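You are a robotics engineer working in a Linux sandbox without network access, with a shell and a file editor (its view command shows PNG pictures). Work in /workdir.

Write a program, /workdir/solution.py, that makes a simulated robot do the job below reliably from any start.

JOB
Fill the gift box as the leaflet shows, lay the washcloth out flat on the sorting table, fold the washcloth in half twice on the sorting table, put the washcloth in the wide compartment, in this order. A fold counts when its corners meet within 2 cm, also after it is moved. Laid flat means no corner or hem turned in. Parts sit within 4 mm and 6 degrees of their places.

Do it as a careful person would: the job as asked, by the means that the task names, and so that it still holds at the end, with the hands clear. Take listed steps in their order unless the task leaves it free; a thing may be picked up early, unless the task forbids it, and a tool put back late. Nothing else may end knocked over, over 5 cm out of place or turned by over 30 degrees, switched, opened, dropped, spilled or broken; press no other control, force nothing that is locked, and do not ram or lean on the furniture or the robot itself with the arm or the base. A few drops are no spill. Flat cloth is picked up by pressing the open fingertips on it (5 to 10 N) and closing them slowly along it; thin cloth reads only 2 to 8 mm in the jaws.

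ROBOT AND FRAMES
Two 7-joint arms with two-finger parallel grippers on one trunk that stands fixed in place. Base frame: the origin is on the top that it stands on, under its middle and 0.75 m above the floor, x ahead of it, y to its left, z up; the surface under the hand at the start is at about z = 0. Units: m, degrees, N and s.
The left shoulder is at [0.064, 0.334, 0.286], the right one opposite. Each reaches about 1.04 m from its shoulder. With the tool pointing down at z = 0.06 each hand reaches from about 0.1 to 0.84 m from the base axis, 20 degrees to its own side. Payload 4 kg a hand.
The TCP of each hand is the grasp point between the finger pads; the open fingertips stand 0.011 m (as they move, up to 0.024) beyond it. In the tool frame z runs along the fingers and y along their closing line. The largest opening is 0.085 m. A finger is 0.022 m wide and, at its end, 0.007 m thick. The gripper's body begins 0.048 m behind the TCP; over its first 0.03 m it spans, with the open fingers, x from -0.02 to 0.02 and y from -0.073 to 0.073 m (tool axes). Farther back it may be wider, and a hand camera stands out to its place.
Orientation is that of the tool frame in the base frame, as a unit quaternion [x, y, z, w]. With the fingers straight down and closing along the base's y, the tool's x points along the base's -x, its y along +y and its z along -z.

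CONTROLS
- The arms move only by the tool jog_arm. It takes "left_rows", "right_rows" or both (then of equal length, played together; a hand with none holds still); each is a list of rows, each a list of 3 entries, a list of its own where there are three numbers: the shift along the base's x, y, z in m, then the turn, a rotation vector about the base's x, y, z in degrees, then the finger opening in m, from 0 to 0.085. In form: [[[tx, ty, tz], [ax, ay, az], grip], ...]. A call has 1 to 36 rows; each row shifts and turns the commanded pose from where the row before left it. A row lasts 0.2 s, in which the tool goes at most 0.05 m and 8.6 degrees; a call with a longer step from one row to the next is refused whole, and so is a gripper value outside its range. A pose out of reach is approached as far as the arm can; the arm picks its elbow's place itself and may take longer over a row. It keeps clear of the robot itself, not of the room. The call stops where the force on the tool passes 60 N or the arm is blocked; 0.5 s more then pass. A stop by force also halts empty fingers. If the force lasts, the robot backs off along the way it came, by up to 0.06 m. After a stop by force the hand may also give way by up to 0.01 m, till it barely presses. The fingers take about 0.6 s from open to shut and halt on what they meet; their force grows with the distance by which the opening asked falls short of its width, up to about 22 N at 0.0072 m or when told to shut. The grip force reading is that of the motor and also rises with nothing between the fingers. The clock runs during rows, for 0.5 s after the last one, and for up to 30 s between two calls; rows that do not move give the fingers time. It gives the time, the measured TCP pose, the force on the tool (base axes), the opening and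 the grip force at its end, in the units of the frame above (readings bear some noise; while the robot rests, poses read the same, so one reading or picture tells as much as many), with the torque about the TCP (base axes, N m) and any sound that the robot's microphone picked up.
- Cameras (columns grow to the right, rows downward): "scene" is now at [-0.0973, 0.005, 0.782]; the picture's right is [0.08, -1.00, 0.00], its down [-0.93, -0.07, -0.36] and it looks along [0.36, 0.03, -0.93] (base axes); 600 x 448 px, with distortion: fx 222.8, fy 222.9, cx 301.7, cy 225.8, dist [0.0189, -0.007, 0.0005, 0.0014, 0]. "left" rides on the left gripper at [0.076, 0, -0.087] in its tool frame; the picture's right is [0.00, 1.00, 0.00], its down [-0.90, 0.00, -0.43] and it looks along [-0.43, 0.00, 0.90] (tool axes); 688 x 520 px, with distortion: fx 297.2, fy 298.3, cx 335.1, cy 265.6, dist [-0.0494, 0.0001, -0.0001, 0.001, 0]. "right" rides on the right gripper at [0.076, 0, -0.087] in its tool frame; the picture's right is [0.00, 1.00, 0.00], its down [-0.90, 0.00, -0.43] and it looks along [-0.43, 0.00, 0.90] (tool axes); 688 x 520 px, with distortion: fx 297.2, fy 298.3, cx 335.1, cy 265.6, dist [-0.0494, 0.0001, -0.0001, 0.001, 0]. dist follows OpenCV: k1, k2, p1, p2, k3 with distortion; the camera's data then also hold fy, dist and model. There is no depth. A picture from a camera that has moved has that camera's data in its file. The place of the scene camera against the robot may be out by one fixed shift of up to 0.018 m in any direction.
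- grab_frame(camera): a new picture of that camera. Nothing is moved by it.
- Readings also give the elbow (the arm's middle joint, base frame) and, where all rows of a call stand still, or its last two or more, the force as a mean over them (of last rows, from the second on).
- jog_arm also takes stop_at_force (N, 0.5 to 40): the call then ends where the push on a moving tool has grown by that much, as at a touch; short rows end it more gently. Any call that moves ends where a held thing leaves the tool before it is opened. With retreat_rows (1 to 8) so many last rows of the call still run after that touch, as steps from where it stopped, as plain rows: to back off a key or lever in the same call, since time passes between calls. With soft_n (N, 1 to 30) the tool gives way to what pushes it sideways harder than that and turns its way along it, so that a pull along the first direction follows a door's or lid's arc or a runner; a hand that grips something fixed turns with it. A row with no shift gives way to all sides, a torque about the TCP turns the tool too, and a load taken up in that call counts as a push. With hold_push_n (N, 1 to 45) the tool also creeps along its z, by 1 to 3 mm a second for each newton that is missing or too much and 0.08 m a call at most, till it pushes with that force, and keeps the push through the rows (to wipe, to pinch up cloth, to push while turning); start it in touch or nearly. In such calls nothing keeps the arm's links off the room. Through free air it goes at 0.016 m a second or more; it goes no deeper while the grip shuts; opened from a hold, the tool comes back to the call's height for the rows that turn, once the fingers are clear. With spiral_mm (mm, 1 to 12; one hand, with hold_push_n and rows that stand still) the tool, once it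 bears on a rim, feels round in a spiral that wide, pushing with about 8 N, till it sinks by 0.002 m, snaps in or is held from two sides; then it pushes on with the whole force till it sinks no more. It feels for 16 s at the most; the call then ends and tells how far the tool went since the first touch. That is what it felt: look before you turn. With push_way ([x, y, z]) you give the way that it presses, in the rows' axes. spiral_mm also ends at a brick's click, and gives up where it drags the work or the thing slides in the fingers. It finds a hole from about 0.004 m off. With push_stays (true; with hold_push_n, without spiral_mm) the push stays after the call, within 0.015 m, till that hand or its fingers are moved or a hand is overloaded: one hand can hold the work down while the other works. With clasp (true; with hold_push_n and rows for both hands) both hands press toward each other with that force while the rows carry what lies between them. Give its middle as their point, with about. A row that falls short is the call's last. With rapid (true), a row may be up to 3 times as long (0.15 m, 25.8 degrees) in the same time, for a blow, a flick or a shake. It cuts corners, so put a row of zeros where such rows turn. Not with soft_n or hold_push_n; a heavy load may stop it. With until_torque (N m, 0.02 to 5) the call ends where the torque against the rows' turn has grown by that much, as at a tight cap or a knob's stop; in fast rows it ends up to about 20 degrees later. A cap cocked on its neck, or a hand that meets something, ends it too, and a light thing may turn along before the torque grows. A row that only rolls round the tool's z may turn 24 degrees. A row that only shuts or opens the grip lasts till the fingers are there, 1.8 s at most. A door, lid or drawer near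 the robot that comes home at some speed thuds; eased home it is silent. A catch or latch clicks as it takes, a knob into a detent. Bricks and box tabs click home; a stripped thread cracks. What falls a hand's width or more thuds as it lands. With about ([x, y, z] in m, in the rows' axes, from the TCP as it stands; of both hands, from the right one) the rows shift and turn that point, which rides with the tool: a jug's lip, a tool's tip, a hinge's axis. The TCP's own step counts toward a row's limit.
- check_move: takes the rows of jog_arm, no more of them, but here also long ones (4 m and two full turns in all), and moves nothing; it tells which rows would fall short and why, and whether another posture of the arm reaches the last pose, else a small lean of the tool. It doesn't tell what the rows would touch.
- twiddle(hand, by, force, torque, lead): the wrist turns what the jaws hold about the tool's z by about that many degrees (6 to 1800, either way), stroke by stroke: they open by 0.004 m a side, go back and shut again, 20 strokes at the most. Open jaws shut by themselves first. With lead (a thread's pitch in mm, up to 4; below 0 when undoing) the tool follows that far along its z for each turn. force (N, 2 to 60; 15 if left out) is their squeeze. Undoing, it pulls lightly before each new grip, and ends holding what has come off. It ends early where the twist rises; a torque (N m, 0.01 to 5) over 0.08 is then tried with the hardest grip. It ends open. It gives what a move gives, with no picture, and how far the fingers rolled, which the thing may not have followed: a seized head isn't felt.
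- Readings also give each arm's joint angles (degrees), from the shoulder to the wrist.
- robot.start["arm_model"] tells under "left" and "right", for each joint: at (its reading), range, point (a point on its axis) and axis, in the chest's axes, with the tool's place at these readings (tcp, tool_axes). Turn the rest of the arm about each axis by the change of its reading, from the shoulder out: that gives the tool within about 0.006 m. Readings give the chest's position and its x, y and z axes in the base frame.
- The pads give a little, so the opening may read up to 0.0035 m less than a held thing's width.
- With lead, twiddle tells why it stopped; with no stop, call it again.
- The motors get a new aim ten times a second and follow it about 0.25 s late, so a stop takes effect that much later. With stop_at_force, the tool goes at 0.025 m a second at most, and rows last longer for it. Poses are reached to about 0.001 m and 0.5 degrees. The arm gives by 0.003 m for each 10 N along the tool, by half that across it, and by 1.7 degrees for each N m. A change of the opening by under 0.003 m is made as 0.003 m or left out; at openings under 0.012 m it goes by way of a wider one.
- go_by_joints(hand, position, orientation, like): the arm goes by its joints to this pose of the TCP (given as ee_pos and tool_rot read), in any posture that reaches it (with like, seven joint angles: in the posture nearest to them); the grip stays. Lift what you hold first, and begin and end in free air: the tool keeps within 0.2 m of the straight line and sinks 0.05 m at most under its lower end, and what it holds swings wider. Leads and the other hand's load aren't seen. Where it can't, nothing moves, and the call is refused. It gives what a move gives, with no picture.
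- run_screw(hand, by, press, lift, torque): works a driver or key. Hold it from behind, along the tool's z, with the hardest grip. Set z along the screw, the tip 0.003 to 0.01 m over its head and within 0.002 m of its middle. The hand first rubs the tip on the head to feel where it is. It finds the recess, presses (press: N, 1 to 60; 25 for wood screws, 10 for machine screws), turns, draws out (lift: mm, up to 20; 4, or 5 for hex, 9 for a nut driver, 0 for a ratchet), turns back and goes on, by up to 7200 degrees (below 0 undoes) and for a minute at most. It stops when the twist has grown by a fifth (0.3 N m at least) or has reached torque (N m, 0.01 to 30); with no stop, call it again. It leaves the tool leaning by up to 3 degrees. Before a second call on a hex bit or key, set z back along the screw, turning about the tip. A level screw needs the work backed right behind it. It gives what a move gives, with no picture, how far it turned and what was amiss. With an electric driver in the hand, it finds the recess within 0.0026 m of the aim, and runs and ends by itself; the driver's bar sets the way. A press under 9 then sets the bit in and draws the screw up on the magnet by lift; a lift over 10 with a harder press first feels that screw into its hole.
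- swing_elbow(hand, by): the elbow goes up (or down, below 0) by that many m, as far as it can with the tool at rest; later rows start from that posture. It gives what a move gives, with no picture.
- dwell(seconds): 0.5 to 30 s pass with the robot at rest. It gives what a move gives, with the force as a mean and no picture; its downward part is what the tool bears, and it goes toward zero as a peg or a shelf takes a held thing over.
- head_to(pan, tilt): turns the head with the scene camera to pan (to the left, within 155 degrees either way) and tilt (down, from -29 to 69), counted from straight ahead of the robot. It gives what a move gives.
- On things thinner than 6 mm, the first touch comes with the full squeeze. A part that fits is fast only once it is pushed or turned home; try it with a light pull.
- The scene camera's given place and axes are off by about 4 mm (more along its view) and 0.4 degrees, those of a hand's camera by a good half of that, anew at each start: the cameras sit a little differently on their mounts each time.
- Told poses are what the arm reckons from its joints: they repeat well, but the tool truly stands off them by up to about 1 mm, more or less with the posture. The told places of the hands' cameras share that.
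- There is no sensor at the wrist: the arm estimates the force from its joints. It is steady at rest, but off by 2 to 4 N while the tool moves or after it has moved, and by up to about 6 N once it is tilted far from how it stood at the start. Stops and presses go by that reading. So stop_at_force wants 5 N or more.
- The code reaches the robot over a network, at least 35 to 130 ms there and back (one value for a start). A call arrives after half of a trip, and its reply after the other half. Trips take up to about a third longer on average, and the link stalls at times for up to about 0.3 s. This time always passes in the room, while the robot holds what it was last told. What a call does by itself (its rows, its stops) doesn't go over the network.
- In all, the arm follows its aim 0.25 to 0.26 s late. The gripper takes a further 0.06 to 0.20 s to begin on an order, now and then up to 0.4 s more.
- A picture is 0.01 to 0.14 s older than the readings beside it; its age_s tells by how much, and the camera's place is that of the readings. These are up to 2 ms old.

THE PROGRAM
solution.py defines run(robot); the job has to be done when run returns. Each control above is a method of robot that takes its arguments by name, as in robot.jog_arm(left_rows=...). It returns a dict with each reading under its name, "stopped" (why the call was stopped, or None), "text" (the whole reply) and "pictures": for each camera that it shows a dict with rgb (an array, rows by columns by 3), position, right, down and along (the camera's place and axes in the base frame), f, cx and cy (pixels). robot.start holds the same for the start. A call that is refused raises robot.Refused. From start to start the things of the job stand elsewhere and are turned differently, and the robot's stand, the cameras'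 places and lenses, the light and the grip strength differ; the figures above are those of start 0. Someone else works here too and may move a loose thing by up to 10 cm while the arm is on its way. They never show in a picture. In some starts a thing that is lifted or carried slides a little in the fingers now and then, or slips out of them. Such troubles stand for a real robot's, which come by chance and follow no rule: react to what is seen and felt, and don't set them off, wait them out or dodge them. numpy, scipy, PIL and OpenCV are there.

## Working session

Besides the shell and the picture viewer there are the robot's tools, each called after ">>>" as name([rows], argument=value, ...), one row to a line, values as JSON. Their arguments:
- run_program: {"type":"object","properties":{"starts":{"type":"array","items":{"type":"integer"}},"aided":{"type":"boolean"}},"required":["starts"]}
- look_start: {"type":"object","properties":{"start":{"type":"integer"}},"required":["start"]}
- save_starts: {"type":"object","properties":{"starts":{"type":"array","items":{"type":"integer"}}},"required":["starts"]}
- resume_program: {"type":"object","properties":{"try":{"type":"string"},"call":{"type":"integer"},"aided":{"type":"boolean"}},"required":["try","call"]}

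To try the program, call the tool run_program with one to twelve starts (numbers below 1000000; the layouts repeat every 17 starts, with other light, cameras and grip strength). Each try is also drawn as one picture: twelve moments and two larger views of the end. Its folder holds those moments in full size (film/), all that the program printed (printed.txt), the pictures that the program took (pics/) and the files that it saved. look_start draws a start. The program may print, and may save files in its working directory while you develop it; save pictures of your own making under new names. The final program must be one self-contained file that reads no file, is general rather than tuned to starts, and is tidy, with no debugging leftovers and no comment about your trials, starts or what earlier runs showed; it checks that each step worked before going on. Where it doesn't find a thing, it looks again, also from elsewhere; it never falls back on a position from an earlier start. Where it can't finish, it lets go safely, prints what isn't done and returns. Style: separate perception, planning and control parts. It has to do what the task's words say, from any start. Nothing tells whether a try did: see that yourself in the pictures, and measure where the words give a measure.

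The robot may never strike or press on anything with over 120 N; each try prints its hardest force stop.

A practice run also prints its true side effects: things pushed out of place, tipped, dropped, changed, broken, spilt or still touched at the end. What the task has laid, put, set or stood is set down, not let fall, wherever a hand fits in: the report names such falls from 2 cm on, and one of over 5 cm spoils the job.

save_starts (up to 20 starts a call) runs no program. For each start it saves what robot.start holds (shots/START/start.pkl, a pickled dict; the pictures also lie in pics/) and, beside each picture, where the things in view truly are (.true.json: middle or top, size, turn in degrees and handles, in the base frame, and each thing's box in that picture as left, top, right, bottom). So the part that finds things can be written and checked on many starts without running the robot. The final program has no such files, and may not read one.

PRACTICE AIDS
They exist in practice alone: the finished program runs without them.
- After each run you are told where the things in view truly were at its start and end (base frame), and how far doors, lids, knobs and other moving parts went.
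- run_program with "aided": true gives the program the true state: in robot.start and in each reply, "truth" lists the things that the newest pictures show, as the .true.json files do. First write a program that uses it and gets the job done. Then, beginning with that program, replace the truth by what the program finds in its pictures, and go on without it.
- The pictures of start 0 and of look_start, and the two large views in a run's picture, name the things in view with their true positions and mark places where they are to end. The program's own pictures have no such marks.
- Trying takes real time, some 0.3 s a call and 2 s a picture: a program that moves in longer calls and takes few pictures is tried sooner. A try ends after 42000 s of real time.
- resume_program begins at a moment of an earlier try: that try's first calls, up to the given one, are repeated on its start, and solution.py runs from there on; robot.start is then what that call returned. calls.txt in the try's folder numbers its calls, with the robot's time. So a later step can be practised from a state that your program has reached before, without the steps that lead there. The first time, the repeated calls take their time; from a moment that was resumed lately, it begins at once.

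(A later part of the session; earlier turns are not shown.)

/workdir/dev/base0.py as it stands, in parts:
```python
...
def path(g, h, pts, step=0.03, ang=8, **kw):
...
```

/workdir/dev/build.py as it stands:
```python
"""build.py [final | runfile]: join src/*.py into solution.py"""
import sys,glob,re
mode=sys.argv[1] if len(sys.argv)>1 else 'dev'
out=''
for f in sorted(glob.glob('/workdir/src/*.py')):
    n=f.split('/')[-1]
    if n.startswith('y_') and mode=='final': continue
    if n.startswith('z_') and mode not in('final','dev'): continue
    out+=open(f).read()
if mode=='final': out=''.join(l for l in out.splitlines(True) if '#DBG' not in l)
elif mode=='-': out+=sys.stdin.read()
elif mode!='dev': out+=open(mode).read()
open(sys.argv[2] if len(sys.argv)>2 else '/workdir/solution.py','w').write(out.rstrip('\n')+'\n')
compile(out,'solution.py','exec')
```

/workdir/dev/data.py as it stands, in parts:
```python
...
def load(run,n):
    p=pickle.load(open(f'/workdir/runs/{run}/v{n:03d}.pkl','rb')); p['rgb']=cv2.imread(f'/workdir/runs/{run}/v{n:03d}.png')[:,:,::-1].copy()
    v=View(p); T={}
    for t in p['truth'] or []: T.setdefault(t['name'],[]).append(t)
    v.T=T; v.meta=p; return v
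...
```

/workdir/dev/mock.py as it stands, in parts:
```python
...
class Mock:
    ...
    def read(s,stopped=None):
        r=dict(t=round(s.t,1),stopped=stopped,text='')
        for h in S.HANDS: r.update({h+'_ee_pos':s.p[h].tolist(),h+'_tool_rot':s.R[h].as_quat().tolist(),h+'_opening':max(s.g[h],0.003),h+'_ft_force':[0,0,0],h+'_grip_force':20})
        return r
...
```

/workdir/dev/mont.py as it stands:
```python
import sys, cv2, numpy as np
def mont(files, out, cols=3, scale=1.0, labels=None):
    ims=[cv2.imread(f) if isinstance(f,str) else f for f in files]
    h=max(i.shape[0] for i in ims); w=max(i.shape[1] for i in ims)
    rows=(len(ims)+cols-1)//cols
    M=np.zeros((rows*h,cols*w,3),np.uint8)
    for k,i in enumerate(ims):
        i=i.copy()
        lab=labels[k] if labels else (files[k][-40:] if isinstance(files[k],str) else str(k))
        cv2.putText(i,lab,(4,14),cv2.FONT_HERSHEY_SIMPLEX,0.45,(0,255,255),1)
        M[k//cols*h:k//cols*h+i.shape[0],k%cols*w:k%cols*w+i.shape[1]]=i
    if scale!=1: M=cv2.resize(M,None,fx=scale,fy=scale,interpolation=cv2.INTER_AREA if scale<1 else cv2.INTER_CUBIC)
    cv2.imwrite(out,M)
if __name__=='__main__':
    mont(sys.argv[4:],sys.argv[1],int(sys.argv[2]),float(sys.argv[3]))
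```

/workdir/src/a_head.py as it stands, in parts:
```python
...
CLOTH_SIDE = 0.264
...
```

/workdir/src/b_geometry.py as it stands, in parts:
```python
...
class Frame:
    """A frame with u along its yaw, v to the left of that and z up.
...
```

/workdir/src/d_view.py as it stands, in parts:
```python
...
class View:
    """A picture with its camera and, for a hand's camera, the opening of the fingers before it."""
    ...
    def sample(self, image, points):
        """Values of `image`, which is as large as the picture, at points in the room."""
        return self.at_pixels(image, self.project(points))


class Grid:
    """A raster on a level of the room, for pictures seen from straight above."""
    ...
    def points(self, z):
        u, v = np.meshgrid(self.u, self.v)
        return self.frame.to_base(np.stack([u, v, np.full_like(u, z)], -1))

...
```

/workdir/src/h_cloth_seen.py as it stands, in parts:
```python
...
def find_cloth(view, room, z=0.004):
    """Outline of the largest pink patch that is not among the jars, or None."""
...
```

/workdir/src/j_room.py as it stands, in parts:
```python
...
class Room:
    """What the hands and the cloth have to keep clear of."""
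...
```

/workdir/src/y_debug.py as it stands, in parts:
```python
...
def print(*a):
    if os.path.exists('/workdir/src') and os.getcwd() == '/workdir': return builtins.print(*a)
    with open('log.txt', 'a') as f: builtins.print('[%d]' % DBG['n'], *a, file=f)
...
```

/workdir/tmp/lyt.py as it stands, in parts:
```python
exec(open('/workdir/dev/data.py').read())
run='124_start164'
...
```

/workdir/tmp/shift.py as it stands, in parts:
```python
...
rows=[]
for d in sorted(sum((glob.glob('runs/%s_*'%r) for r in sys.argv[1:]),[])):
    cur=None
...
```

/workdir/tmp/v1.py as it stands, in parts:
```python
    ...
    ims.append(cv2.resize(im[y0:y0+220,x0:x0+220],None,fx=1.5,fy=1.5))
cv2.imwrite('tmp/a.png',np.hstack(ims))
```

>>> run_program(starts=[211,212,213,214,215,216,217,218,219,220,221,222])

```text
start 211: the program ran to its end; ended at 646 s after 353 calls; force stops 0; side effects: none; picture: runs/147_start211/film.png
truly, at the start (base frame, m): long strip middle [0.566, -0.481, 0.028], turned -45.0 degrees; short strip middle [0.495, -0.551, 0.028], turned -45.0 degrees; short strip middle [0.531, -0.516, 0.028], turned -45.0 degrees; pink jar middle [0.453, -0.597, 0.04], turned -7.0 degrees; yellow jar middle [0.448, -0.744, 0.04], turned 92.0 degrees; green jar middle [0.4, -0.544, 0.04], turned -32.0 degrees; purple jar middle [0.347, -0.598, 0.04], turned -107.0 degrees; orange jar middle [0.52, -0.681, 0.04], turned 13.0 degrees; blue jar middle [0.4, -0.651, 0.04], turned -82.0 degrees; washcloth middle [0.102, -0.163, 0.021], its own corners [[0.138, -0.197, 0.003], [0.088, -0.089, 0.007], [0.032, -0.189, 0.031], [0.129, -0.264, 0.003]], 28% lying open; sorting table top [0.362, -0.189, 0.0], turned -45.0 degrees; wide compartment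 top [0.365, -0.381, 0.01], turned -45.0 degrees; gift leaflet middle [0.497, -0.071, 0.133], turned -33.0 degrees; gift box middle [0.328, -0.419, 0.031], turned -45.0 degrees; gift board middle [0.407, -0.498, 0.01], turned -45.0 degrees
truly, at the end (base frame, m): long strip middle [0.266, -0.482, 0.03], turned -45.0 degrees; short strip middle [0.246, -0.462, 0.03], turned -135.0 degrees; short strip middle [0.286, -0.503, 0.03], turned -135.0 degrees; pink jar middle [0.244, -0.422, 0.043], turned -8.0 degrees; yellow jar middle [0.285, -0.465, 0.043], turned 93.0 degrees; green jar middle [0.323, -0.504, 0.043], turned -34.0 degrees; purple jar middle [0.206, -0.46, 0.043], turned -107.0 degrees; orange jar middle [0.246, -0.502, 0.043], turned 12.0 degrees; washcloth middle [0.358, -0.357, 0.023], its own corners [[0.364, -0.272, 0.016], [0.353, -0.277, 0.013], [0.36, -0.271, 0.032], [0.369, -0.268, 0.022]], 25% lying open; sorting table top [0.362, -0.189, 0.0], turned -45.0 degrees; wide compartment top [0.366, -0.383, 0.01], turned -45.0 degrees; gift box middle [0.328, -0.42, 0.031], turned -45.0 degrees; gift board middle [0.407, -0.498, 0.01], turned -45.0 degrees; gift leaflet middle [0.497, -0.071, 0.133], turned -33.0 degrees
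truly, parts that move: right drawer of the table slides from 0 (shut) to 310 (open) mm: 0 at the start, 0 to 0 on the way, 0 at the end
The long strip needs another try: stopped in row 4 (right hand): the held thing left the tool; the commanded pose is now the measured one
Done: the box is filled and the folded washcloth lies in its wide compartment.

start 212: the program ran to its end; ended at 1428 s after 763 calls; force stops 0; side effects: none; picture: runs/147_start212/film.png
truly, at the start (base frame, m): long strip middle [0.566, -0.481, 0.028], turned -45.0 degrees; short strip middle [0.495, -0.551, 0.028], turned -45.0 degrees; short strip middle [0.531, -0.516, 0.028], turned -45.0 degrees; pink jar middle [0.453, -0.597, 0.04], turned -7.0 degrees; yellow jar middle [0.453, -0.704, 0.04], turned -57.0 degrees; green jar middle [0.4, -0.544, 0.04], turned -32.0 degrees; purple jar middle [0.347, -0.598, 0.04], turned -107.0 degrees; orange jar middle [0.507, -0.65, 0.04], turned 18.0 degrees; blue jar middle [0.4, -0.651, 0.04], turned -82.0 degrees; washcloth middle [0.035, -0.143, 0.021], its own corners [[0.072, -0.173, 0.003], [0.021, -0.069, 0.006], [-0.032, -0.168, 0.031], [0.06, -0.244, 0.003]], 29% lying open; sorting table top [0.362, -0.189, 0.0], turned -45.0 degrees; wide compartment top [0.365, -0.381, 0.01], turned -45.0 degrees; gift leaflet middle [0.406, -0.056, 0.133], turned -34.0 degrees; gift board middle [0.407, -0.498, 0.01], turned -45.0 degrees; gift box middle [0.328, -0.419, 0.031], turned -45.0 degrees
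truly, at the end (base frame, m): long strip middle [0.265, -0.483, 0.03], turned -45.0 degrees; short strip middle [0.245, -0.462, 0.03], turned -135.0 degrees; pink jar middle [0.243, -0.423, 0.043], turned -7.0 degrees; yellow jar middle [0.284, -0.464, 0.043], turned -9.0 degrees; purple jar middle [0.207, -0.461, 0.043], turned -108.0 degrees; washcloth middle [0.36, -0.357, 0.024], its own corners [[0.358, -0.274, 0.013], [0.355, -0.281, 0.037], [0.363, -0.268, 0.026], [0.359, -0.272, 0.019]], 24% lying open; sorting table top [0.362, -0.189, 0.0], turned -45.0 degrees; wide compartment top [0.365, -0.383, 0.01], turned -45.0 degrees; gift box middle [0.327, -0.421, 0.031], turned -45.0 degrees; gift board middle [0.407, -0.499, 0.01], turned -45.0 degrees; gift leaflet middle [0.425, -0.036, 0.133], turned -39.0 degrees
The yellow jar needs another try: stopped in row 4 (right hand): the held thing left the tool; the commanded pose is now the measured one
Flattening starts over: no corner came free
Flattening starts over: no side corner landed in the open
Flattening starts over: stopped in row 8 (left hand): the held thing left the tool; the commanded pose is now the measured one
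Folding starts over: the corners do not meet
Flattening starts over: stopped in row 13 (left hand): the held thing left the tool; the commanded pose is now the measured one
Flattening starts over: the cloth slipped out of the fingers
Flattening starts over: the right arm fell short
Done: the box is filled and the folded washcloth lies in its wide compartment.

start 213: the program ran to its end; ended at 1243 s after 692 calls; force stops 0; side effects: none; picture: runs/147_start213/film.png
truly, at the start (base frame, m): long strip middle [0.566, -0.481, 0.028], turned -45.0 degrees; short strip middle [0.495, -0.551, 0.028], turned -45.0 degrees; short strip middle [0.531, -0.516, 0.028], turned -45.0 degrees; pink jar middle [0.453, -0.597, 0.04], turned -7.0 degrees; yellow jar middle [0.484, -0.734, 0.038], turned 150.0 degrees; green jar middle [0.4, -0.544, 0.04], turned -32.0 degrees; purple jar middle [0.347, -0.598, 0.04], turned -107.0 degrees; orange jar middle [0.507, -0.65, 0.04], turned 18.0 degrees; blue jar middle [0.4, -0.651, 0.04], turned -82.0 degrees; washcloth middle [0.15, -0.12, 0.019], its own corners [[0.178, -0.162, 0.003], [0.169, -0.047, 0.003], [0.058, -0.013, 0.023], [0.115, -0.224, 0.003]], 36% lying open; sorting table top [0.362, -0.189, 0.0], turned -45.0 degrees; wide compartment top [0.365, -0.381, 0.01], turned -45.0 degrees; gift leaflet middle [0.383, -0.046, 0.133], turned -49.0 degrees; gift board middle [0.407, -0.498, 0.01], turned -45.0 degrees; gift box middle [0.328, -0.419, 0.031], turned -45.0 degrees; teal t-shirt middle [0.607, -0.788, 0.037], its own corners (two of the hem, then the upper outer ends) [[0.662, -0.845, 0.002], [0.603, -0.801, 0.001], [0.638, -0.688, 0.001], [0.586, -0.885, 0.001]], the middle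 of its top edge [0.557, -0.72, 0.005], 19% lying open
truly, at the end (base frame, m): long strip middle [0.269, -0.481, 0.03], turned -45.0 degrees; short strip middle [0.248, -0.46, 0.03], turned -135.0 degrees; pink jar middle [0.247, -0.422, 0.043], turned -7.0 degrees; yellow jar middle [0.287, -0.463, 0.043], turned 168.0 degrees; purple jar middle [0.209, -0.46, 0.043], turned -108.0 degrees; orange jar middle [0.25, -0.5, 0.043], turned 18.0 degrees; washcloth middle [0.364, -0.352, 0.023], its own corners [[0.366, -0.266, 0.031], [0.367, -0.266, 0.013], [0.382, -0.277, 0.017], [0.373, -0.268, 0.017]], 26% lying open; sorting table top [0.362, -0.189, 0.0], turned -45.0 degrees; wide compartment top [0.368, -0.381, 0.01], turned -45.0 degrees; gift box middle [0.33, -0.419, 0.031], turned -45.0 degrees; gift board middle [0.407, -0.498, 0.01], turned -45.0 degrees; gift leaflet middle [0.404, -0.027, 0.133], turned -49.0 degrees
Flattening starts over: the hands do not hold the ends of one hem
Flattening starts over: the cloth slipped out of the fingers
Flattening starts over: the cloth is no longer where it was seen
Flattening starts over: stopped in row 17 (right hand): the held thing left the tool; the commanded pose is now the measured one
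Folding starts over: the corners do not meet
Flattening starts over: stopped in row 18 (left hand): the held thing left the tool; the commanded pose is now the measured one
Flattening starts over: stopped in row 15 (left hand): the held thing left the tool; the commanded pose is now the measured one
Flattening starts over: stopped in row 13 (left hand): the held thing left the tool; the commanded pose is now the measured one
Folding starts over: the corners do not meet
Done: the box is filled and the folded washcloth lies in its wide compartment.

start 214: the program ran to its end; ended at 2053 s after 1079 calls; force stops 0; side effects: none; picture: runs/147_start214/film.png
truly, at the start (base frame, m): long strip middle [0.566, -0.481, 0.028], turned -45.0 degrees; short strip middle [0.495, -0.552, 0.028], turned -45.0 degrees; short strip middle [0.53, -0.516, 0.028], turned -45.0 degrees; pink jar middle [0.453, -0.598, 0.04], turned -7.0 degrees; yellow jar middle [0.43, -0.751, 0.037], turned -131.0 degrees; green jar middle [0.401, -0.532, 0.04], turned 62.0 degrees; purple jar middle [0.346, -0.598, 0.04], turned -107.0 degrees; orange jar middle [0.525, -0.646, 0.04], turned -172.0 degrees; blue jar middle [0.4, -0.651, 0.04], turned -82.0 degrees; washcloth middle [0.131, -0.104, 0.022], its own corners [[0.163, -0.136, 0.003], [0.133, -0.027, 0.007], [0.06, -0.112, 0.032], [0.133, -0.212, 0.003]], 28% lying open; sorting table top [0.362, -0.189, 0.0], turned -45.0 degrees; wide compartment top [0.365, -0.381, 0.01], turned -45.0 degrees; gift leaflet middle [0.436, -0.08, 0.133], turned -58.0 degrees; gift board middle [0.407, -0.499, 0.01], turned -45.0 degrees
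truly, at the end (base frame, m): long strip middle [0.264, -0.481, 0.03], turned -46.0 degrees; short strip middle [0.244, -0.46, 0.03], turned -136.0 degrees; short strip middle [0.285, -0.502, 0.03], turned -136.0 degrees; pink jar middle [0.242, -0.421, 0.043], turned -8.0 degrees; yellow jar middle [0.283, -0.462, 0.043], turned -133.0 degrees; green jar middle [0.324, -0.503, 0.043], turned 62.0 degrees; purple jar middle [0.205, -0.458, 0.043], turned -108.0 degrees; orange jar middle [0.245, -0.499, 0.043], turned -172.0 degrees; washcloth middle [0.364, -0.352, 0.022], its own corners [[0.362, -0.269, 0.032], [0.355, -0.275, 0.013], [0.369, -0.27, 0.017], [0.362, -0.269, 0.026]], 25% lying open; sorting table top [0.362, -0.189, 0.0], turned -45.0 degrees; wide compartment top [0.365, -0.382, 0.01], turned -46.0 degrees; gift box middle [0.327, -0.42, 0.031], turned -46.0 degrees; gift board middle [0.406, -0.499, 0.01], turned -45.0 degrees; gift leaflet middle [0.443, -0.076, 0.133], turned -58.0 degrees
truly, parts that move: right drawer of the table slides from 0 (shut) to 310 (open) mm: 0 at the start, 0 to 0 on the way, 0 at the end
Flattening starts over: stopped in row 7 (left hand): the held thing left the tool; the commanded pose is now the measured one
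Flattening starts over: stopped in row 13 (right hand): the held thing left the tool; the commanded pose is now the measured one
Flattening starts over: no side corner landed in the open
Flattening starts over: no side corner landed in the open
Flattening starts over: the left arm fell short
Folding starts over: stopped in row 4 (right hand): the held thing left the tool; the commanded pose is now the measured one
Folding starts over: the corners do not meet
Folding starts over: the corners do not meet
Flattening starts over: the cloth is no longer where it was seen
Flattening starts over: stopped in row 10 (right hand): the held thing left the tool; the commanded pose is now the measured one
Done: the box is filled and the folded washcloth lies in its wide compartment.

start 215: the program ran to its end; ended at 578 s after 332 calls; force stops 0; side effects: none; picture: runs/147_start215/film.png
truly, at the start (base frame, m): long strip middle [0.566, -0.481, 0.028], turned -45.0 degrees; short strip middle [0.495, -0.552, 0.028], turned -45.0 degrees; short strip middle [0.53, -0.516, 0.028], turned -45.0 degrees; pink jar middle [0.453, -0.598, 0.04], turned -7.0 degrees; yellow jar middle [0.453, -0.704, 0.04], turned -57.0 degrees; green jar middle [0.4, -0.544, 0.04], turned -32.0 degrees; purple jar middle [0.346, -0.598, 0.04], turned -107.0 degrees; orange jar middle [0.525, -0.655, 0.04], turned -140.0 degrees; blue jar middle [0.4, -0.651, 0.04], turned -82.0 degrees; washcloth middle [0.112, -0.118, 0.021], its own corners [[0.148, -0.15, 0.003], [0.105, -0.043, 0.007], [0.041, -0.136, 0.032], [0.122, -0.224, 0.003]], 28% lying open; sorting table top [0.362, -0.189, 0.0], turned -45.0 degrees; wide compartment top [0.365, -0.381, 0.01], turned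 -45.0 degrees; gift leaflet middle [0.394, -0.023, 0.133], turned -41.0 degrees; gift box middle [0.327, -0.419, 0.031], turned -45.0 degrees; gift board middle [0.407, -0.499, 0.01], turned -45.0 degrees
truly, at the end (base frame, m): long strip middle [0.267, -0.48, 0.03], turned -45.0 degrees; short strip middle [0.247, -0.46, 0.03], turned -135.0 degrees; pink jar middle [0.245, -0.42, 0.043], turned -8.0 degrees; yellow jar middle [0.286, -0.462, 0.043], turned -57.0 degrees; purple jar middle [0.207, -0.458, 0.043], turned -108.0 degrees; washcloth middle [0.361, -0.354, 0.022], its own corners [[0.366, -0.265, 0.017], [0.362, -0.268, 0.013], [0.357, -0.272, 0.032], [0.366, -0.263, 0.022]], 26% lying open; sorting table top [0.362, -0.189, 0.0], turned -45.0 degrees; wide compartment top [0.366, -0.38, 0.01], turned -45.0 degrees; gift box middle [0.329, -0.418, 0.031], turned -45.0 degrees; gift board middle [0.407, -0.498, 0.01], turned -45.0 degrees; gift leaflet middle [0.394, -0.023, 0.133], turned -41.0 degrees
Done: the box is filled and the folded washcloth lies in its wide compartment.

start 216: the program ran to its end; ended at 856 s after 451 calls; force stops 0; side effects: none; picture: runs/147_start216/film.png
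truly, at the start (base frame, m): long strip middle [0.566, -0.481, 0.028], turned -45.0 degrees; short strip middle [0.495, -0.551, 0.028], turned -45.0 degrees; short strip middle [0.531, -0.516, 0.028], turned -45.0 degrees; pink jar middle [0.453, -0.597, 0.04], turned -7.0 degrees; yellow jar middle [0.444, -0.74, 0.04], turned 160.0 degrees; green jar middle [0.4, -0.544, 0.04], turned -32.0 degrees; purple jar middle [0.347, -0.598, 0.04], turned -107.0 degrees; orange jar middle [0.507, -0.65, 0.04], turned 18.0 degrees; blue jar middle [0.4, -0.651, 0.04], turned -82.0 degrees; washcloth middle [0.127, -0.142, 0.024], its own corners [[0.15, -0.178, 0.003], [0.137, -0.063, 0.009], [0.148, -0.159, 0.062], [0.085, -0.244, 0.003]], 25% lying open; sorting table top [0.362, -0.189, 0.0], turned -45.0 degrees; wide compartment top [0.365, -0.381, 0.01], turned -45.0 degrees; gift leaflet middle [0.398, -0.046, 0.133], turned -53.0 degrees; gift box middle [0.328, -0.419, 0.031], turned -45.0 degrees; gift board middle [0.407, -0.498, 0.01], turned -45.0 degrees
truly, at the end (base frame, m): long strip middle [0.269, -0.481, 0.03], turned -45.0 degrees; short strip middle [0.248, -0.46, 0.03], turned -134.0 degrees; pink jar middle [0.246, -0.421, 0.043], turned -7.0 degrees; yellow jar middle [0.286, -0.461, 0.043], turned 160.0 degrees; purple jar middle [0.209, -0.459, 0.043], turned -108.0 degrees; washcloth middle [0.364, -0.351, 0.024], its own corners [[0.36, -0.271, 0.037], [0.368, -0.264, 0.013], [0.365, -0.268, 0.018], [0.368, -0.264, 0.022]], 25% lying open; sorting table top [0.362, -0.189, 0.0], turned -45.0 degrees; wide compartment top [0.368, -0.381, 0.01], turned -45.0 degrees; gift box middle [0.33, -0.419, 0.031], turned -45.0 degrees; gift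 board middle [0.407, -0.498, 0.01], turned -45.0 degrees; gift leaflet middle [0.413, -0.034, 0.133], turned -52.0 degrees
truly, parts that move: right drawer of the table slides from 0 (shut) to 310 (open) mm: 0 at the start, 0 to 0 on the way, 0 at the end
Flattening starts over: the cloth slipped out of the fingers
Flattening starts over: no side corner landed in the open
Flattening starts over: stopped in row 16 (right hand): the held thing left the tool; the commanded pose is now the measured one
Done: the box is filled and the folded washcloth lies in its wide compartment.

start 217: the program ran to its end; ended at 956 s after 516 calls; force stops 0; side effects: none; picture: runs/147_start217/film.png
truly, at the start (base frame, m): long strip middle [0.566, -0.481, 0.028], turned -45.0 degrees; short strip middle [0.495, -0.551, 0.028], turned -45.0 degrees; short strip middle [0.531, -0.516, 0.028], turned -45.0 degrees; pink jar middle [0.453, -0.597, 0.04], turned -7.0 degrees; yellow jar middle [0.463, -0.733, 0.04], turned 175.0 degrees; green jar middle [0.4, -0.544, 0.04], turned -32.0 degrees; purple jar middle [0.347, -0.598, 0.04], turned -107.0 degrees; orange jar middle [0.507, -0.65, 0.04], turned 18.0 degrees; blue jar middle [0.4, -0.651, 0.04], turned -82.0 degrees; washcloth middle [0.051, -0.156, 0.02], its own corners [[0.089, -0.192, 0.003], [0.041, -0.083, 0.004], [-0.072, -0.096, 0.009], [0.063, -0.267, 0.003]], 34% lying open; sorting table top [0.362, -0.189, 0.0], turned -45.0 degrees; wide compartment top [0.365, -0.381, 0.01], turned -45.0 degrees; gift board middle [0.407, -0.498, 0.01], turned -45.0 degrees; gift box middle [0.328, -0.419, 0.031], turned -45.0 degrees; gift leaflet middle [0.384, -0.025, 0.133], turned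 -39.0 degrees; teal t-shirt middle [0.607, -0.788, 0.037], its own corners (two of the hem, then the upper outer ends) [[0.662, -0.845, 0.002], [0.603, -0.801, 0.001], [0.638, -0.688, 0.001], [0.586, -0.885, 0.001]], the middle of its top edge [0.557, -0.72, 0.005], 19% lying open
truly, at the end (base frame, m): long strip middle [0.268, -0.48, 0.03], turned -45.0 degrees; short strip middle [0.247, -0.46, 0.03], turned -135.0 degrees; short strip middle [0.288, -0.5, 0.03], turned -135.0 degrees; pink jar middle [0.246, -0.42, 0.043], turned -12.0 degrees; yellow jar middle [0.287, -0.462, 0.043], turned 171.0 degrees; green jar middle [0.328, -0.501, 0.043], turned -33.0 degrees; purple jar middle [0.208, -0.459, 0.043], turned -108.0 degrees; orange jar middle [0.248, -0.498, 0.043], turned 11.0 degrees; blue jar middle [0.29, -0.54, 0.043], turned -81.0 degrees; washcloth middle [0.361, -0.352, 0.024], its own corners [[0.368, -0.264, 0.036], [0.364, -0.27, 0.029], [0.357, -0.272, 0.013], [0.358, -0.272, 0.044]], 25% lying open; sorting table top [0.362, -0.189, 0.0], turned -45.0 degrees; wide compartment top [0.367, -0.38, 0.01], turned -45.0 degrees; gift box middle [0.329, -0.418, 0.031], turned -45.0 degrees; gift board middle [0.407, -0.498, 0.01], turned -45.0 degrees; gift leaflet middle [0.395, -0.013, 0.133], turned -40.0 degrees
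The orange jar needs another try: stopped in row 4 (right hand): the held thing left the tool; the commanded pose is now the measured one
Flattening starts over: stopped in row 18 (left hand): the held thing left the tool; the commanded pose is now the measured one
Flattening starts over: no side corner landed in the open
Flattening starts over: no side corner landed in the open
Done: the box is filled and the folded washcloth lies in its wide compartment.

start 218: the program ran to its end; ended at 2710 s after 1397 calls; force stops 0; side effects: none; picture: runs/147_start218/film.png
truly, at the start (base frame, m): long strip middle [0.566, -0.481, 0.028], turned -45.0 degrees; short strip middle [0.495, -0.551, 0.028], turned -45.0 degrees; short strip middle [0.531, -0.516, 0.028], turned -45.0 degrees; pink jar middle [0.443, -0.591, 0.04], turned -44.0 degrees; yellow jar middle [0.465, -0.754, 0.037], turned -105.0 degrees; green jar middle [0.388, -0.539, 0.04], turned 53.0 degrees; purple jar middle [0.347, -0.598, 0.04], turned -107.0 degrees; orange jar middle [0.507, -0.65, 0.04], turned 18.0 degrees; blue jar middle [0.4, -0.651, 0.04], turned -82.0 degrees; washcloth middle [0.119, -0.148, 0.022], its own corners [[0.148, -0.187, 0.003], [0.133, -0.07, 0.007], [0.044, -0.151, 0.035], [0.115, -0.256, 0.003]], 30% lying open; sorting table top [0.362, -0.189, 0.0], turned -45.0 degrees; wide compartment top [0.365, -0.381, 0.01], turned -45.0 degrees; gift leaflet middle [0.446, -0.11, 0.133], turned -56.0 degrees
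truly, at the end (base frame, m): long strip middle [0.268, -0.481, 0.03], turned -45.0 degrees; short strip middle [0.247, -0.46, 0.03], turned -135.0 degrees; pink jar middle [0.245, -0.421, 0.043], turned -44.0 degrees; yellow jar middle [0.287, -0.463, 0.043], turned -85.0 degrees; purple jar middle [0.208, -0.459, 0.043], turned -108.0 degrees; orange jar middle [0.248, -0.499, 0.043], turned 17.0 degrees; washcloth middle [0.362, -0.352, 0.025], its own corners [[0.371, -0.267, 0.022], [0.358, -0.272, 0.038], [0.355, -0.276, 0.013], [0.363, -0.271, 0.017]], 24% lying open; sorting table top [0.362, -0.189, 0.0], turned -45.0 degrees; wide compartment top [0.367, -0.381, 0.01], turned -45.0 degrees; gift box middle [0.329, -0.419, 0.031], turned -45.0 degrees; gift leaflet middle [0.46, -0.102, 0.133], turned -56.0 degrees; gift board middle [0.407, -0.498, 0.01], turned -45.0 degrees
truly, parts that move: right drawer of the table slides from 0 (shut) to 310 (open) mm: 0 at the start, 0 to 0 on the way, 0 at the end
Flattening starts over: no side corner landed in the open
Flattening starts over: no side corner landed in the open
Flattening starts over: no side corner landed in the open
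Folding starts over: the corners do not meet
Flattening starts over: no side corner landed in the open
Flattening starts over: the cloth slipped out of the fingers
Flattening starts over: no corner of the cloth is in sight
Flattening starts over: the cloth slipped out of the fingers
Flattening starts over: no side corner landed in the open
Flattening starts over: no side corner landed in the open
Flattening starts over: the cloth slipped out of the fingers
Folding starts over: the folds have come apart
Flattening starts over: no side corner landed in the open
Flattening starts over: no side corner landed in the open
Flattening starts over: no side corner landed in the open
Flattening starts over: no side corner landed in the open
Done: the box is filled and the folded washcloth lies in its wide compartment.

start 219: the program ran to its end; ended at 813 s after 464 calls; force stops 0; side effects: none; picture: runs/147_start219/film.png
truly, at the start (base frame, m): long strip middle [0.566, -0.481, 0.028], turned -45.0 degrees; short strip middle [0.495, -0.551, 0.028], turned -45.0 degrees; short strip middle [0.531, -0.516, 0.028], turned -45.0 degrees; pink jar middle [0.453, -0.597, 0.04], turned -7.0 degrees; yellow jar middle [0.468, -0.726, 0.04], turned 151.0 degrees; green jar middle [0.4, -0.544, 0.04], turned -32.0 degrees; purple jar middle [0.347, -0.598, 0.04], turned -107.0 degrees; orange jar middle [0.507, -0.65, 0.04], turned 18.0 degrees; blue jar middle [0.4, -0.651, 0.04], turned -82.0 degrees; washcloth middle [0.074, -0.16, 0.022], its own corners [[0.108, -0.195, 0.003], [0.073, -0.082, 0.006], [0.002, -0.173, 0.032], [0.076, -0.266, 0.003]], 29% lying open; sorting table top [0.362, -0.189, 0.0], turned -45.0 degrees; wide compartment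 top [0.365, -0.381, 0.01], turned -45.0 degrees; gift leaflet middle [0.462, -0.073, 0.133], turned -45.0 degrees; gift board middle [0.407, -0.498, 0.01], turned -45.0 degrees; teal t-shirt middle [0.607, -0.788, 0.037], its own corners (two of the hem, then the upper outer ends) [[0.662, -0.845, 0.002], [0.603, -0.801, 0.001], [0.638, -0.688, 0.001], [0.586, -0.885, 0.001]], the middle of its top edge [0.557, -0.72, 0.005], 19% lying open; gift box middle [0.328, -0.419, 0.031], turned -45.0 degrees
truly, at the end (base frame, m): long strip middle [0.267, -0.481, 0.03], turned -45.0 degrees; short strip middle [0.246, -0.461, 0.03], turned -135.0 degrees; short strip middle [0.288, -0.502, 0.03], turned -135.0 degrees; pink jar middle [0.244, -0.422, 0.043], turned -9.0 degrees; yellow jar middle [0.287, -0.462, 0.043], turned 101.0 degrees; green jar middle [0.328, -0.503, 0.043], turned -33.0 degrees; purple jar middle [0.208, -0.46, 0.043], turned -108.0 degrees; orange jar middle [0.248, -0.502, 0.043], turned 15.0 degrees; blue jar middle [0.29, -0.54, 0.043], turned -82.0 degrees; washcloth middle [0.363, -0.354, 0.023], its own corners [[0.364, -0.267, 0.032], [0.368, -0.265, 0.021], [0.37, -0.271, 0.017], [0.355, -0.275, 0.012]], 26% lying open; sorting table top [0.362, -0.189, 0.0], turned -45.0 degrees; wide compartment top [0.367, -0.382, 0.01], turned -45.0 degrees; gift box middle [0.329, -0.42, 0.031], turned -45.0 degrees; gift board middle [0.407, -0.498, 0.01], turned -45.0 degrees; gift leaflet middle [0.462, -0.073, 0.133], turned -45.0 degrees
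Flattening starts over: no side corner landed in the open
Done: the box is filled and the folded washcloth lies in its wide compartment.

start 220: the program ran to its end; ended at 623 s after 351 calls; force stops 0; side effects: none; picture: runs/147_start220/film.png
truly, at the start (base frame, m): long strip middle [0.566, -0.481, 0.028], turned -45.0 degrees; short strip middle [0.495, -0.551, 0.028], turned -45.0 degrees; short strip middle [0.531, -0.516, 0.028], turned -45.0 degrees; pink jar middle [0.453, -0.597, 0.04], turned -7.0 degrees; yellow jar middle [0.442, -0.737, 0.04], turned -15.0 degrees; green jar middle [0.4, -0.544, 0.04], turned -32.0 degrees; purple jar middle [0.333, -0.623, 0.04], turned -76.0 degrees; orange jar middle [0.54, -0.656, 0.04], turned 41.0 degrees; blue jar middle [0.386, -0.677, 0.04], turned 130.0 degrees; washcloth middle [0.128, -0.146, 0.021], its own corners [[0.155, -0.189, 0.003], [0.143, -0.074, 0.003], [0.061, -0.136, 0.031], [0.096, -0.255, 0.003]], 29% lying open; sorting table top [0.362, -0.189, 0.0], turned -45.0 degrees; wide compartment top [0.365, -0.381, 0.01], turned -45.0 degrees; gift leaflet middle [0.407, -0.04, 0.133], turned -58.0 degrees; gift board middle [0.407, -0.498, 0.01], turned -45.0 degrees
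truly, at the end (base frame, m): long strip middle [0.268, -0.481, 0.03], turned -45.0 degrees; short strip middle [0.247, -0.46, 0.03], turned -135.0 degrees; pink jar middle [0.247, -0.421, 0.043], turned -8.0 degrees; yellow jar middle [0.286, -0.461, 0.043], turned -15.0 degrees; purple jar middle [0.208, -0.459, 0.043], turned -77.0 degrees; washcloth middle [0.365, -0.354, 0.023], its own corners [[0.38, -0.277, 0.017], [0.366, -0.269, 0.015], [0.362, -0.268, 0.033], [0.37, -0.266, 0.019]], 26% lying open; sorting table top [0.362, -0.189, 0.0], turned -45.0 degrees; wide compartment top [0.367, -0.381, 0.01], turned -45.0 degrees; gift box middle [0.33, -0.419, 0.031], turned -45.0 degrees; gift board middle [0.407, -0.498, 0.01], turned -45.0 degrees; gift leaflet middle [0.416, -0.035, 0.133], turned -57.0 degrees
truly, parts that move: right drawer of the table slides from 0 (shut) to 310 (open) mm: 0 at the start, 0 to 0 on the way, 0 at the end
Done: the box is filled and the folded washcloth lies in its wide compartment.

start 221: the program ran to its end; ended at 906 s after 482 calls; force stops 0; side effects: none; picture: runs/147_start221/film.png
truly, at the start (base frame, m): long strip middle [0.566, -0.481, 0.028], turned -45.0 degrees; short strip middle [0.495, -0.552, 0.028], turned -45.0 degrees; short strip middle [0.53, -0.516, 0.028], turned -45.0 degrees; pink jar middle [0.453, -0.598, 0.04], turned -7.0 degrees; yellow jar middle [0.417, -0.744, 0.037], turned 25.0 degrees; green jar middle [0.4, -0.544, 0.04], turned -32.0 degrees; purple jar middle [0.346, -0.598, 0.04], turned -107.0 degrees; orange jar middle [0.539, -0.68, 0.037], turned 95.0 degrees; blue jar middle [0.4, -0.651, 0.04], turned -82.0 degrees; washcloth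 middle [0.089, -0.157, 0.021], its own corners [[0.121, -0.195, 0.003], [0.082, -0.085, 0.005], [0.023, -0.172, 0.03], [0.092, -0.267, 0.003]], 28% lying open; sorting table top [0.362, -0.189, 0.0], turned -45.0 degrees; wide compartment top [0.365, -0.381, 0.01], turned -45.0 degrees; gift leaflet middle [0.389, -0.051, 0.133], turned -35.0 degrees; gift board middle [0.407, -0.499, 0.01], turned -45.0 degrees; gift box middle [0.327, -0.419, 0.031], turned -45.0 degrees; teal t-shirt middle [0.606, -0.788, 0.037], its own corners (two of the hem, then the upper outer ends) [[0.662, -0.845, 0.002], [0.602, -0.801, 0.001], [0.638, -0.688, 0.001], [0.586, -0.885, 0.001]], the middle of its top edge [0.556, -0.72, 0.005], 19% lying open
truly, at the end (base frame, m): long strip middle [0.266, -0.481, 0.03], turned -45.0 degrees; short strip middle [0.246, -0.46, 0.03], turned -135.0 degrees; pink jar middle [0.246, -0.422, 0.043], turned -7.0 degrees; yellow jar middle [0.285, -0.463, 0.043], turned 25.0 degrees; purple jar middle [0.207, -0.458, 0.043], turned -107.0 degrees; washcloth middle [0.36, -0.355, 0.023], its own corners [[0.365, -0.268, 0.013], [0.358, -0.273, 0.03], [0.367, -0.264, 0.021], [0.37, -0.268, 0.017]], 25% lying open; sorting table top [0.362, -0.189, 0.0], turned -45.0 degrees; wide compartment top [0.366, -0.382, 0.01], turned -45.0 degrees; gift box middle [0.328, -0.42, 0.031], turned -45.0 degrees; gift board middle [0.407, -0.498, 0.01], turned -45.0 degrees; gift leaflet middle [0.41, -0.029, 0.133], turned -39.0 degrees
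truly, parts that move: right drawer of the table slides from 0 (shut) to 310 (open) mm: 0 at the start, 0 to 0 on the way, 0 at the end
The short strip needs another try: it does not go in
The green jar needs another try: it is not in the fingers
Done: the box is filled and the folded washcloth lies in its wide compartment.

start 222: the program ran to its end; ended at 846 s after 479 calls; force stops 0; side effects: none; picture: runs/147_start222/film.png
truly, at the start (base frame, m): long strip middle [0.566, -0.481, 0.028], turned -45.0 degrees; short strip middle [0.495, -0.551, 0.028], turned -45.0 degrees; short strip middle [0.531, -0.516, 0.028], turned -45.0 degrees; pink jar middle [0.453, -0.597, 0.04], turned -7.0 degrees; yellow jar middle [0.435, -0.718, 0.04], turned 44.0 degrees; green jar middle [0.4, -0.544, 0.04], turned -32.0 degrees; purple jar middle [0.347, -0.598, 0.04], turned -107.0 degrees; orange jar middle [0.539, -0.65, 0.04], turned -29.0 degrees; blue jar middle [0.4, -0.651, 0.04], turned -82.0 degrees; washcloth middle [0.146, -0.147, 0.02], its own corners [[0.178, -0.186, 0.003], [0.157, -0.073, 0.005], [0.041, -0.063, 0.007], [0.15, -0.263, 0.003]], 34% lying open; sorting table top [0.362, -0.189, 0.0], turned -45.0 degrees; wide compartment top [0.365, -0.381, 0.01], turned -45.0 degrees; gift leaflet middle [0.466, -0.08, 0.133], turned -48.0 degrees; gift board middle [0.407, -0.498, 0.01], turned -45.0 degrees; gift box middle [0.328, -0.419, 0.031], turned -45.0 degrees; teal t-shirt middle [0.607, -0.788, 0.037], its own corners (two of the hem, then the upper outer ends) [[0.662, -0.845, 0.002], [0.603, -0.801, 0.001], [0.638, -0.688, 0.001], [0.586, -0.885, 0.001]], the middle of its top edge [0.557, -0.72, 0.005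], 19% lying open
truly, at the end (base frame, m): long strip middle [0.267, -0.48, 0.03], turned -45.0 degrees; short strip middle [0.247, -0.46, 0.03], turned -133.0 degrees; short strip middle [0.288, -0.501, 0.03], turned -135.0 degrees; pink jar middle [0.245, -0.42, 0.043], turned -9.0 degrees; yellow jar middle [0.287, -0.461, 0.043], turned 45.0 degrees; green jar middle [0.328, -0.502, 0.043], turned -34.0 degrees; purple jar middle [0.209, -0.458, 0.043], turned -108.0 degrees; orange jar middle [0.25, -0.5, 0.043], turned -30.0 degrees; washcloth middle [0.36, -0.355, 0.023], its own corners [[0.369, -0.265, 0.023], [0.367, -0.267, 0.018], [0.363, -0.271, 0.013], [0.36, -0.271, 0.029]], 26% lying open; sorting table top [0.362, -0.189, 0.0], turned -45.0 degrees; wide compartment top [0.368, -0.381, 0.01], turned -45.0 degrees; gift box middle [0.33, -0.419, 0.031], turned -45.0 degrees; gift board middle [0.408, -0.498, 0.01], turned -45.0 degrees; gift leaflet middle [0.466, -0.08, 0.133], turned -48.0 degrees
The short strip needs another try: it does not go in
Done: the box is filled and the folded washcloth lies in its wide compartment.
```

```bash
cd /workdir && ls runs/147_start220 runs/147_start220/film | head -40; ls runs/147_start220/pics | tail -8; cat > tmp/end147.py <<'E'
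import numpy as np, itertools
D={211:((.328,-.42,-45),[(.266,-.482),(.246,-.462),(.286,-.503),(.244,-.422),(.285,-.465),(.323,-.504),(.206,-.46),(.246,-.502)],[[0.364,-0.272,0.016],[0.353,-0.277,0.013],[0.36,-0.271,0.032],[0.369,-0.268,0.022]]),
212:((.327,-.421,-45),[(.265,-.483),(.245,-.462),(.243,-.423),(.284,-.464),(.207,-.461)],[[0.358,-0.274,0.013],[0.355,-0.281,0.037],[0.363,-0.268,0.026],[0.359,-0.272,0.019]]),
213:((.33,-.419,-45),[(.269,-.481),(.248,-.46),(.247,-.422),(.287,-.463),(.209,-.46),(.25,-.5)],[[0.366,-0.266,0.031],[0.367,-0.266,0.013],[0.382,-0.277,0.017],[0.373,-0.268,0.017]]),
214:((.327,-.42,-45.7),[(.264,-.481),(.244,-.46),(.285,-.502),(.242,-.421),(.283,-.462),(.324,-.503),(.205,-.458),(.245,-.499)],[[0.362,-0.269,0.032],[0.355,-0.275,0.013],[0.369,-0.27,0.017],[0.362,-0.269,0.026]]),
215:((.329,-.418,-45),[(.267,-.48),(.247,-.46),(.245,-.42),(.286,-.462),(.207,-.458)],[[0.366,-0.265,0.017],[0.362,-0.268,0.013],[0.357,-0.272,0.032],[0.366,-0.263,0.022]]),
216:((.33,-.419,-45),[(.269,-.481),(.248,-.46),(.246,-.421),(.286,-.461),(.209,-.459)],[[0.36,-0.271,0.037],[0.368,-0.264,0.013],[0.365,-0.268,0.018],[0.368,-0.264,0.022]]),
217:((.329,-.418,-45),[(.268,-.48),(.247,-.46),(.288,-.5),(.246,-.42),(.287,-.462),(.328,-.501),(.208,-.459),(.248,-.498),(.29,-.54)],[[0.368,-0.264,0.036],[0.364,-0.27,0.029],[0.357,-0.272,0.013],[0.358,-0.272,0.044]]),
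218:((.329,-.419,-45),[(.268,-.481),(.247,-.46),(.245,-.421),(.287,-.463),(.208,-.459),(.248,-.499)],[[0.371,-0.267,0.022],[0.358,-0.272,0.038],[0.355,-0.276,0.013],[0.363,-0.271,0.017]]),
219:((.329,-.42,-45),[(.267,-.481),(.246,-.461),(.288,-.502),(.244,-.422),(.287,-.462),(.328,-.503),(.208,-.46),(.248,-.502),(.29,-.54)],[[0.364,-0.267,0.032],[0.368,-0.265,0.021],[0.37,-0.271,0.017],[0.355,-0.275,0.012]]),
220:((.33,-.419,-45),[(.268,-.481),(.247,-.46),(.247,-.421),(.286,-.461),(.208,-.459)],[[0.38,-0.277,0.017],[0.366,-0.269,0.015],[0.362,-0.268,0.033],[0.37,-0.266,0.019]]),
221:((.328,-.42,-45),[(.266,-.481),(.246,-.46),(.246,-.422),(.285,-.463),(.207,-.458)],[[0.365,-0.268,0.013],[0.358,-0.273,0.03],[0.367,-0.264,0.021],[0.37,-0.268,0.017]]),
222:((.33,-.419,-45),[(.267,-.48),(.247,-.46),(.288,-.501),(.245,-.42),(.287,-.461),(.328,-.502),(.209,-.458),(.25,-.5)],[[0.369,-0.265,0.023],[0.367,-0.267,0.018],[0.363,-0.271,0.013],[0.36,-0.271,0.029]])}
G=np.array([(0,-.0875),(-.029,-.0875),(.029,-.0875)]+[(u*.0575,-.0875+v*.0267) for u in(-1,0,1) for v in(1,-1)])
for s,(b,P,C) in D.items():
    a=np.radians(b[2]); R=np.array([[np.cos(a),np.sin(a)],[-np.sin(a),np.cos(a)]]); L=(np.array(P)-b[:2])@R.T
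    e=np.linalg.norm(L[:,None]-G,axis=2).min(1)*1e3; C=np.array(C)*1e3; d=C[:,None]-C
    print(s,'parts',e.round(1),'gap xy %.1f 3d %.1f'%(np.linalg.norm(d[...,:2],axis=2).max(),np.linalg.norm(d,axis=2).max()))
E
python3 tmp/end147.py
```

```text
runs/147_start220:
calls.txt
film
film.png
pics
printed.txt
solution.py

runs/147_start220/film:
00_0s.png
01_26s.png
02_54s.png
03_89s.png
04_118s.png
05_152s.png
06_194s.png
07_248s.png
08_309s.png
09_410s.png
10_509s.png
11_623s.png
388_right.json
388_right.png
390_right.json
390_right.png
392_right.json
392_right.png
394_right.json
394_right.png
211 parts [0.2 0.7 0.9 0.5 2.  2.7 0.6 1.8] gap xy 18.4 3d 21.1
212 parts [0.2 0.5 0.5 0.  1.4] gap xy 15.3 3d 25.2
213 parts [0.9 0.5 0.9 1.  1.  0.8] gap xy 19.4 3d 23.9
214 parts [0.4 0.4 0.4 1.4 0.7 0.7 0.6 0.8] gap xy 14.9 3d 21.1
215 parts [0.2 0.7 0.5 1.  0.6] gap xy 12.7 3d 20.0
216 parts [0.9 0.5 0.5 1.4 0.4] gap xy 10.6 3d 26.2
217 parts [0.9 0.7 0.5 0.7 1.4 1.5 1.  0.8 1.2] gap xy 13.6 3d 31.0
218 parts [0.9 0.5 0.5 1.4 0.4 0.8] gap xy 18.4 3d 25.5
219 parts [0.9 0.7 0.5 1.4 1.4 1.5 0.4 1.3 1.8] gap xy 16.4 3d 23.3
220 parts [0.2 0.7 0.7 1.4 0.6] gap xy 20.1 3d 25.7
221 parts [0.9 1.4 1.7 0.  2.1] gap xy 13.0 3d 19.1
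222 parts [1.4 0.7 0.7 1.9 1.  0.7 1.2 0.8] gap xy 10.8 3d 16.3
```

View /workdir/runs/147_start220/film.png

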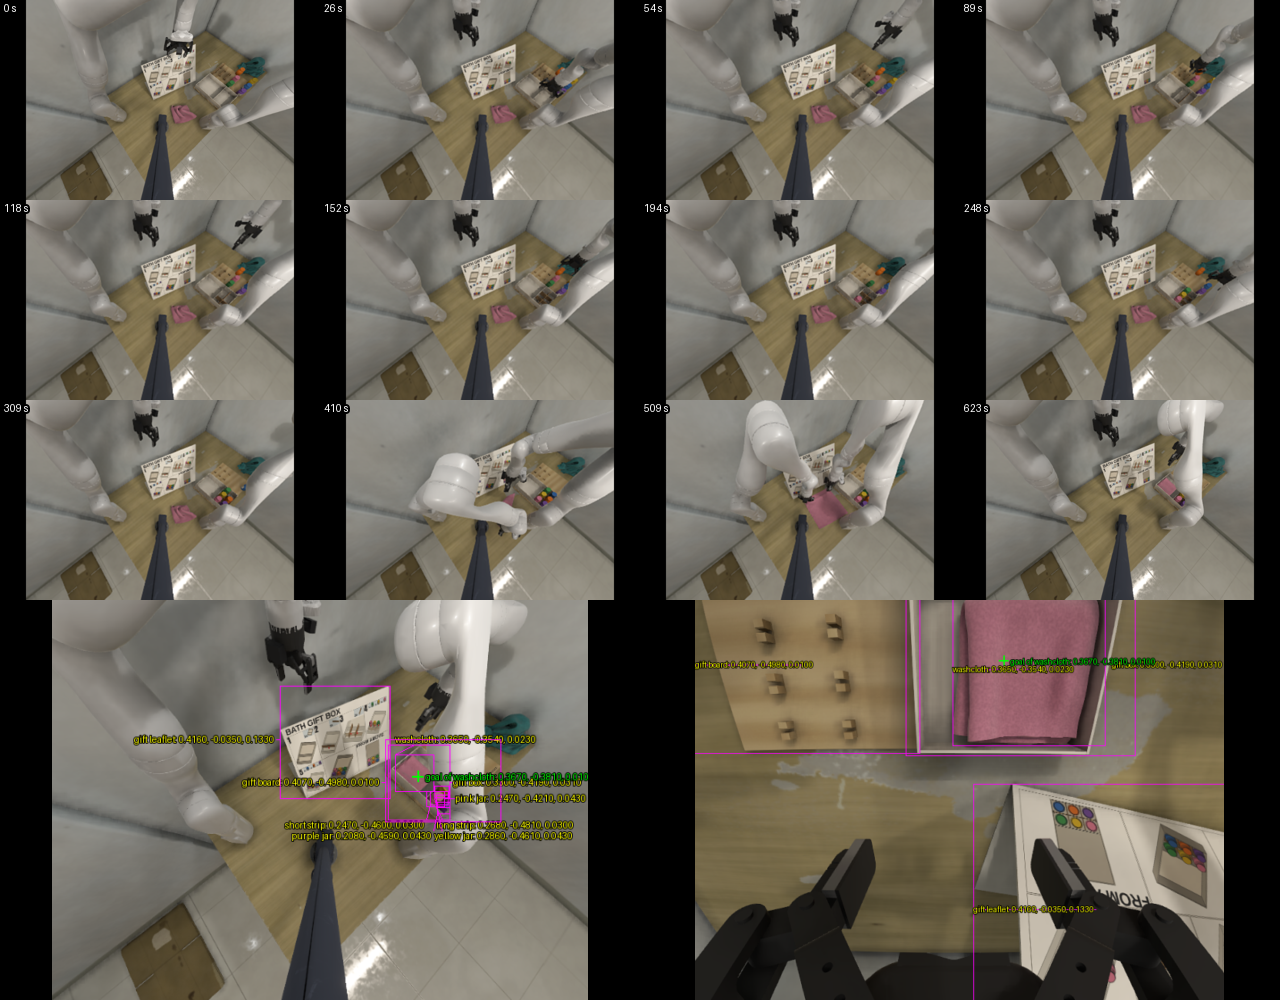

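```bash
cd /workdir && cat > tmp/ver.py <<'E'
exec(open('/workdir/dev/data.py').read())
import json
run=sys.argv[1]
def pic(f):
    p=json.load(open(f[:-4]+'.json')); p['rgb']=cv2.imread(f)[:,:,::-1].copy(); return p
flat,boxes=[],[]
for d in sorted(glob.glob('runs/%s_*'%run)):
    fs=sorted(glob.glob(d+'/pics/*.png'),key=lambda f:int(os.path.basename(f).split('_')[0]))
    room=Room(); room.box=Frame(np.array([0.328,-0.419,0]),-45)
    for f in [f for f in fs if 'left' in f][::-1]:
        v=View(pic(f))
        o=find_cloth(v,room)
        if o is not None and o.whole and o.area>0.06:
            g=Grid(Frame(o.centre,-45),(-0.17,0.17),(-0.17,0.17),0.001); im=v.sample(v.rgb,g.points(0.004))[::-1,:,::-1]
            im=cv2.convertScaleAbs(im,alpha=140/np.median(im.max(2))); cv2.putText(im,d[-3:]+' %.2f'%(o.area/CLOTH_SIDE**2),(5,18),0,0.6,(0,255,255),2); flat.append(im); break
    f=[f for f in fs if 'right' in f][-4]; v=View(pic(f))
    g=Grid(room.box,(-0.11,0.11),(-0.17,0.17),0.001); im=v.sample(v.rgb,g.points(0.06))[::-1,:,::-1]
    im=cv2.convertScaleAbs(im,alpha=140/np.median(im.max(2))); cv2.putText(im,d[-3:],(5,18),0,0.6,(0,255,255),2); boxes.append(im)
def grid(ims,n):
    ims=ims+[np.zeros_like(ims[0])]*(-len(ims)%n); return np.vstack([np.hstack(ims[i:i+n]) for i in range(0,len(ims),n)])
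cv2.imwrite('tmp/a.png',grid(flat,4)); cv2.imwrite('tmp/b.png',grid(boxes,6))
E
python3 tmp/ver.py 147
```

```text
(no output)
```

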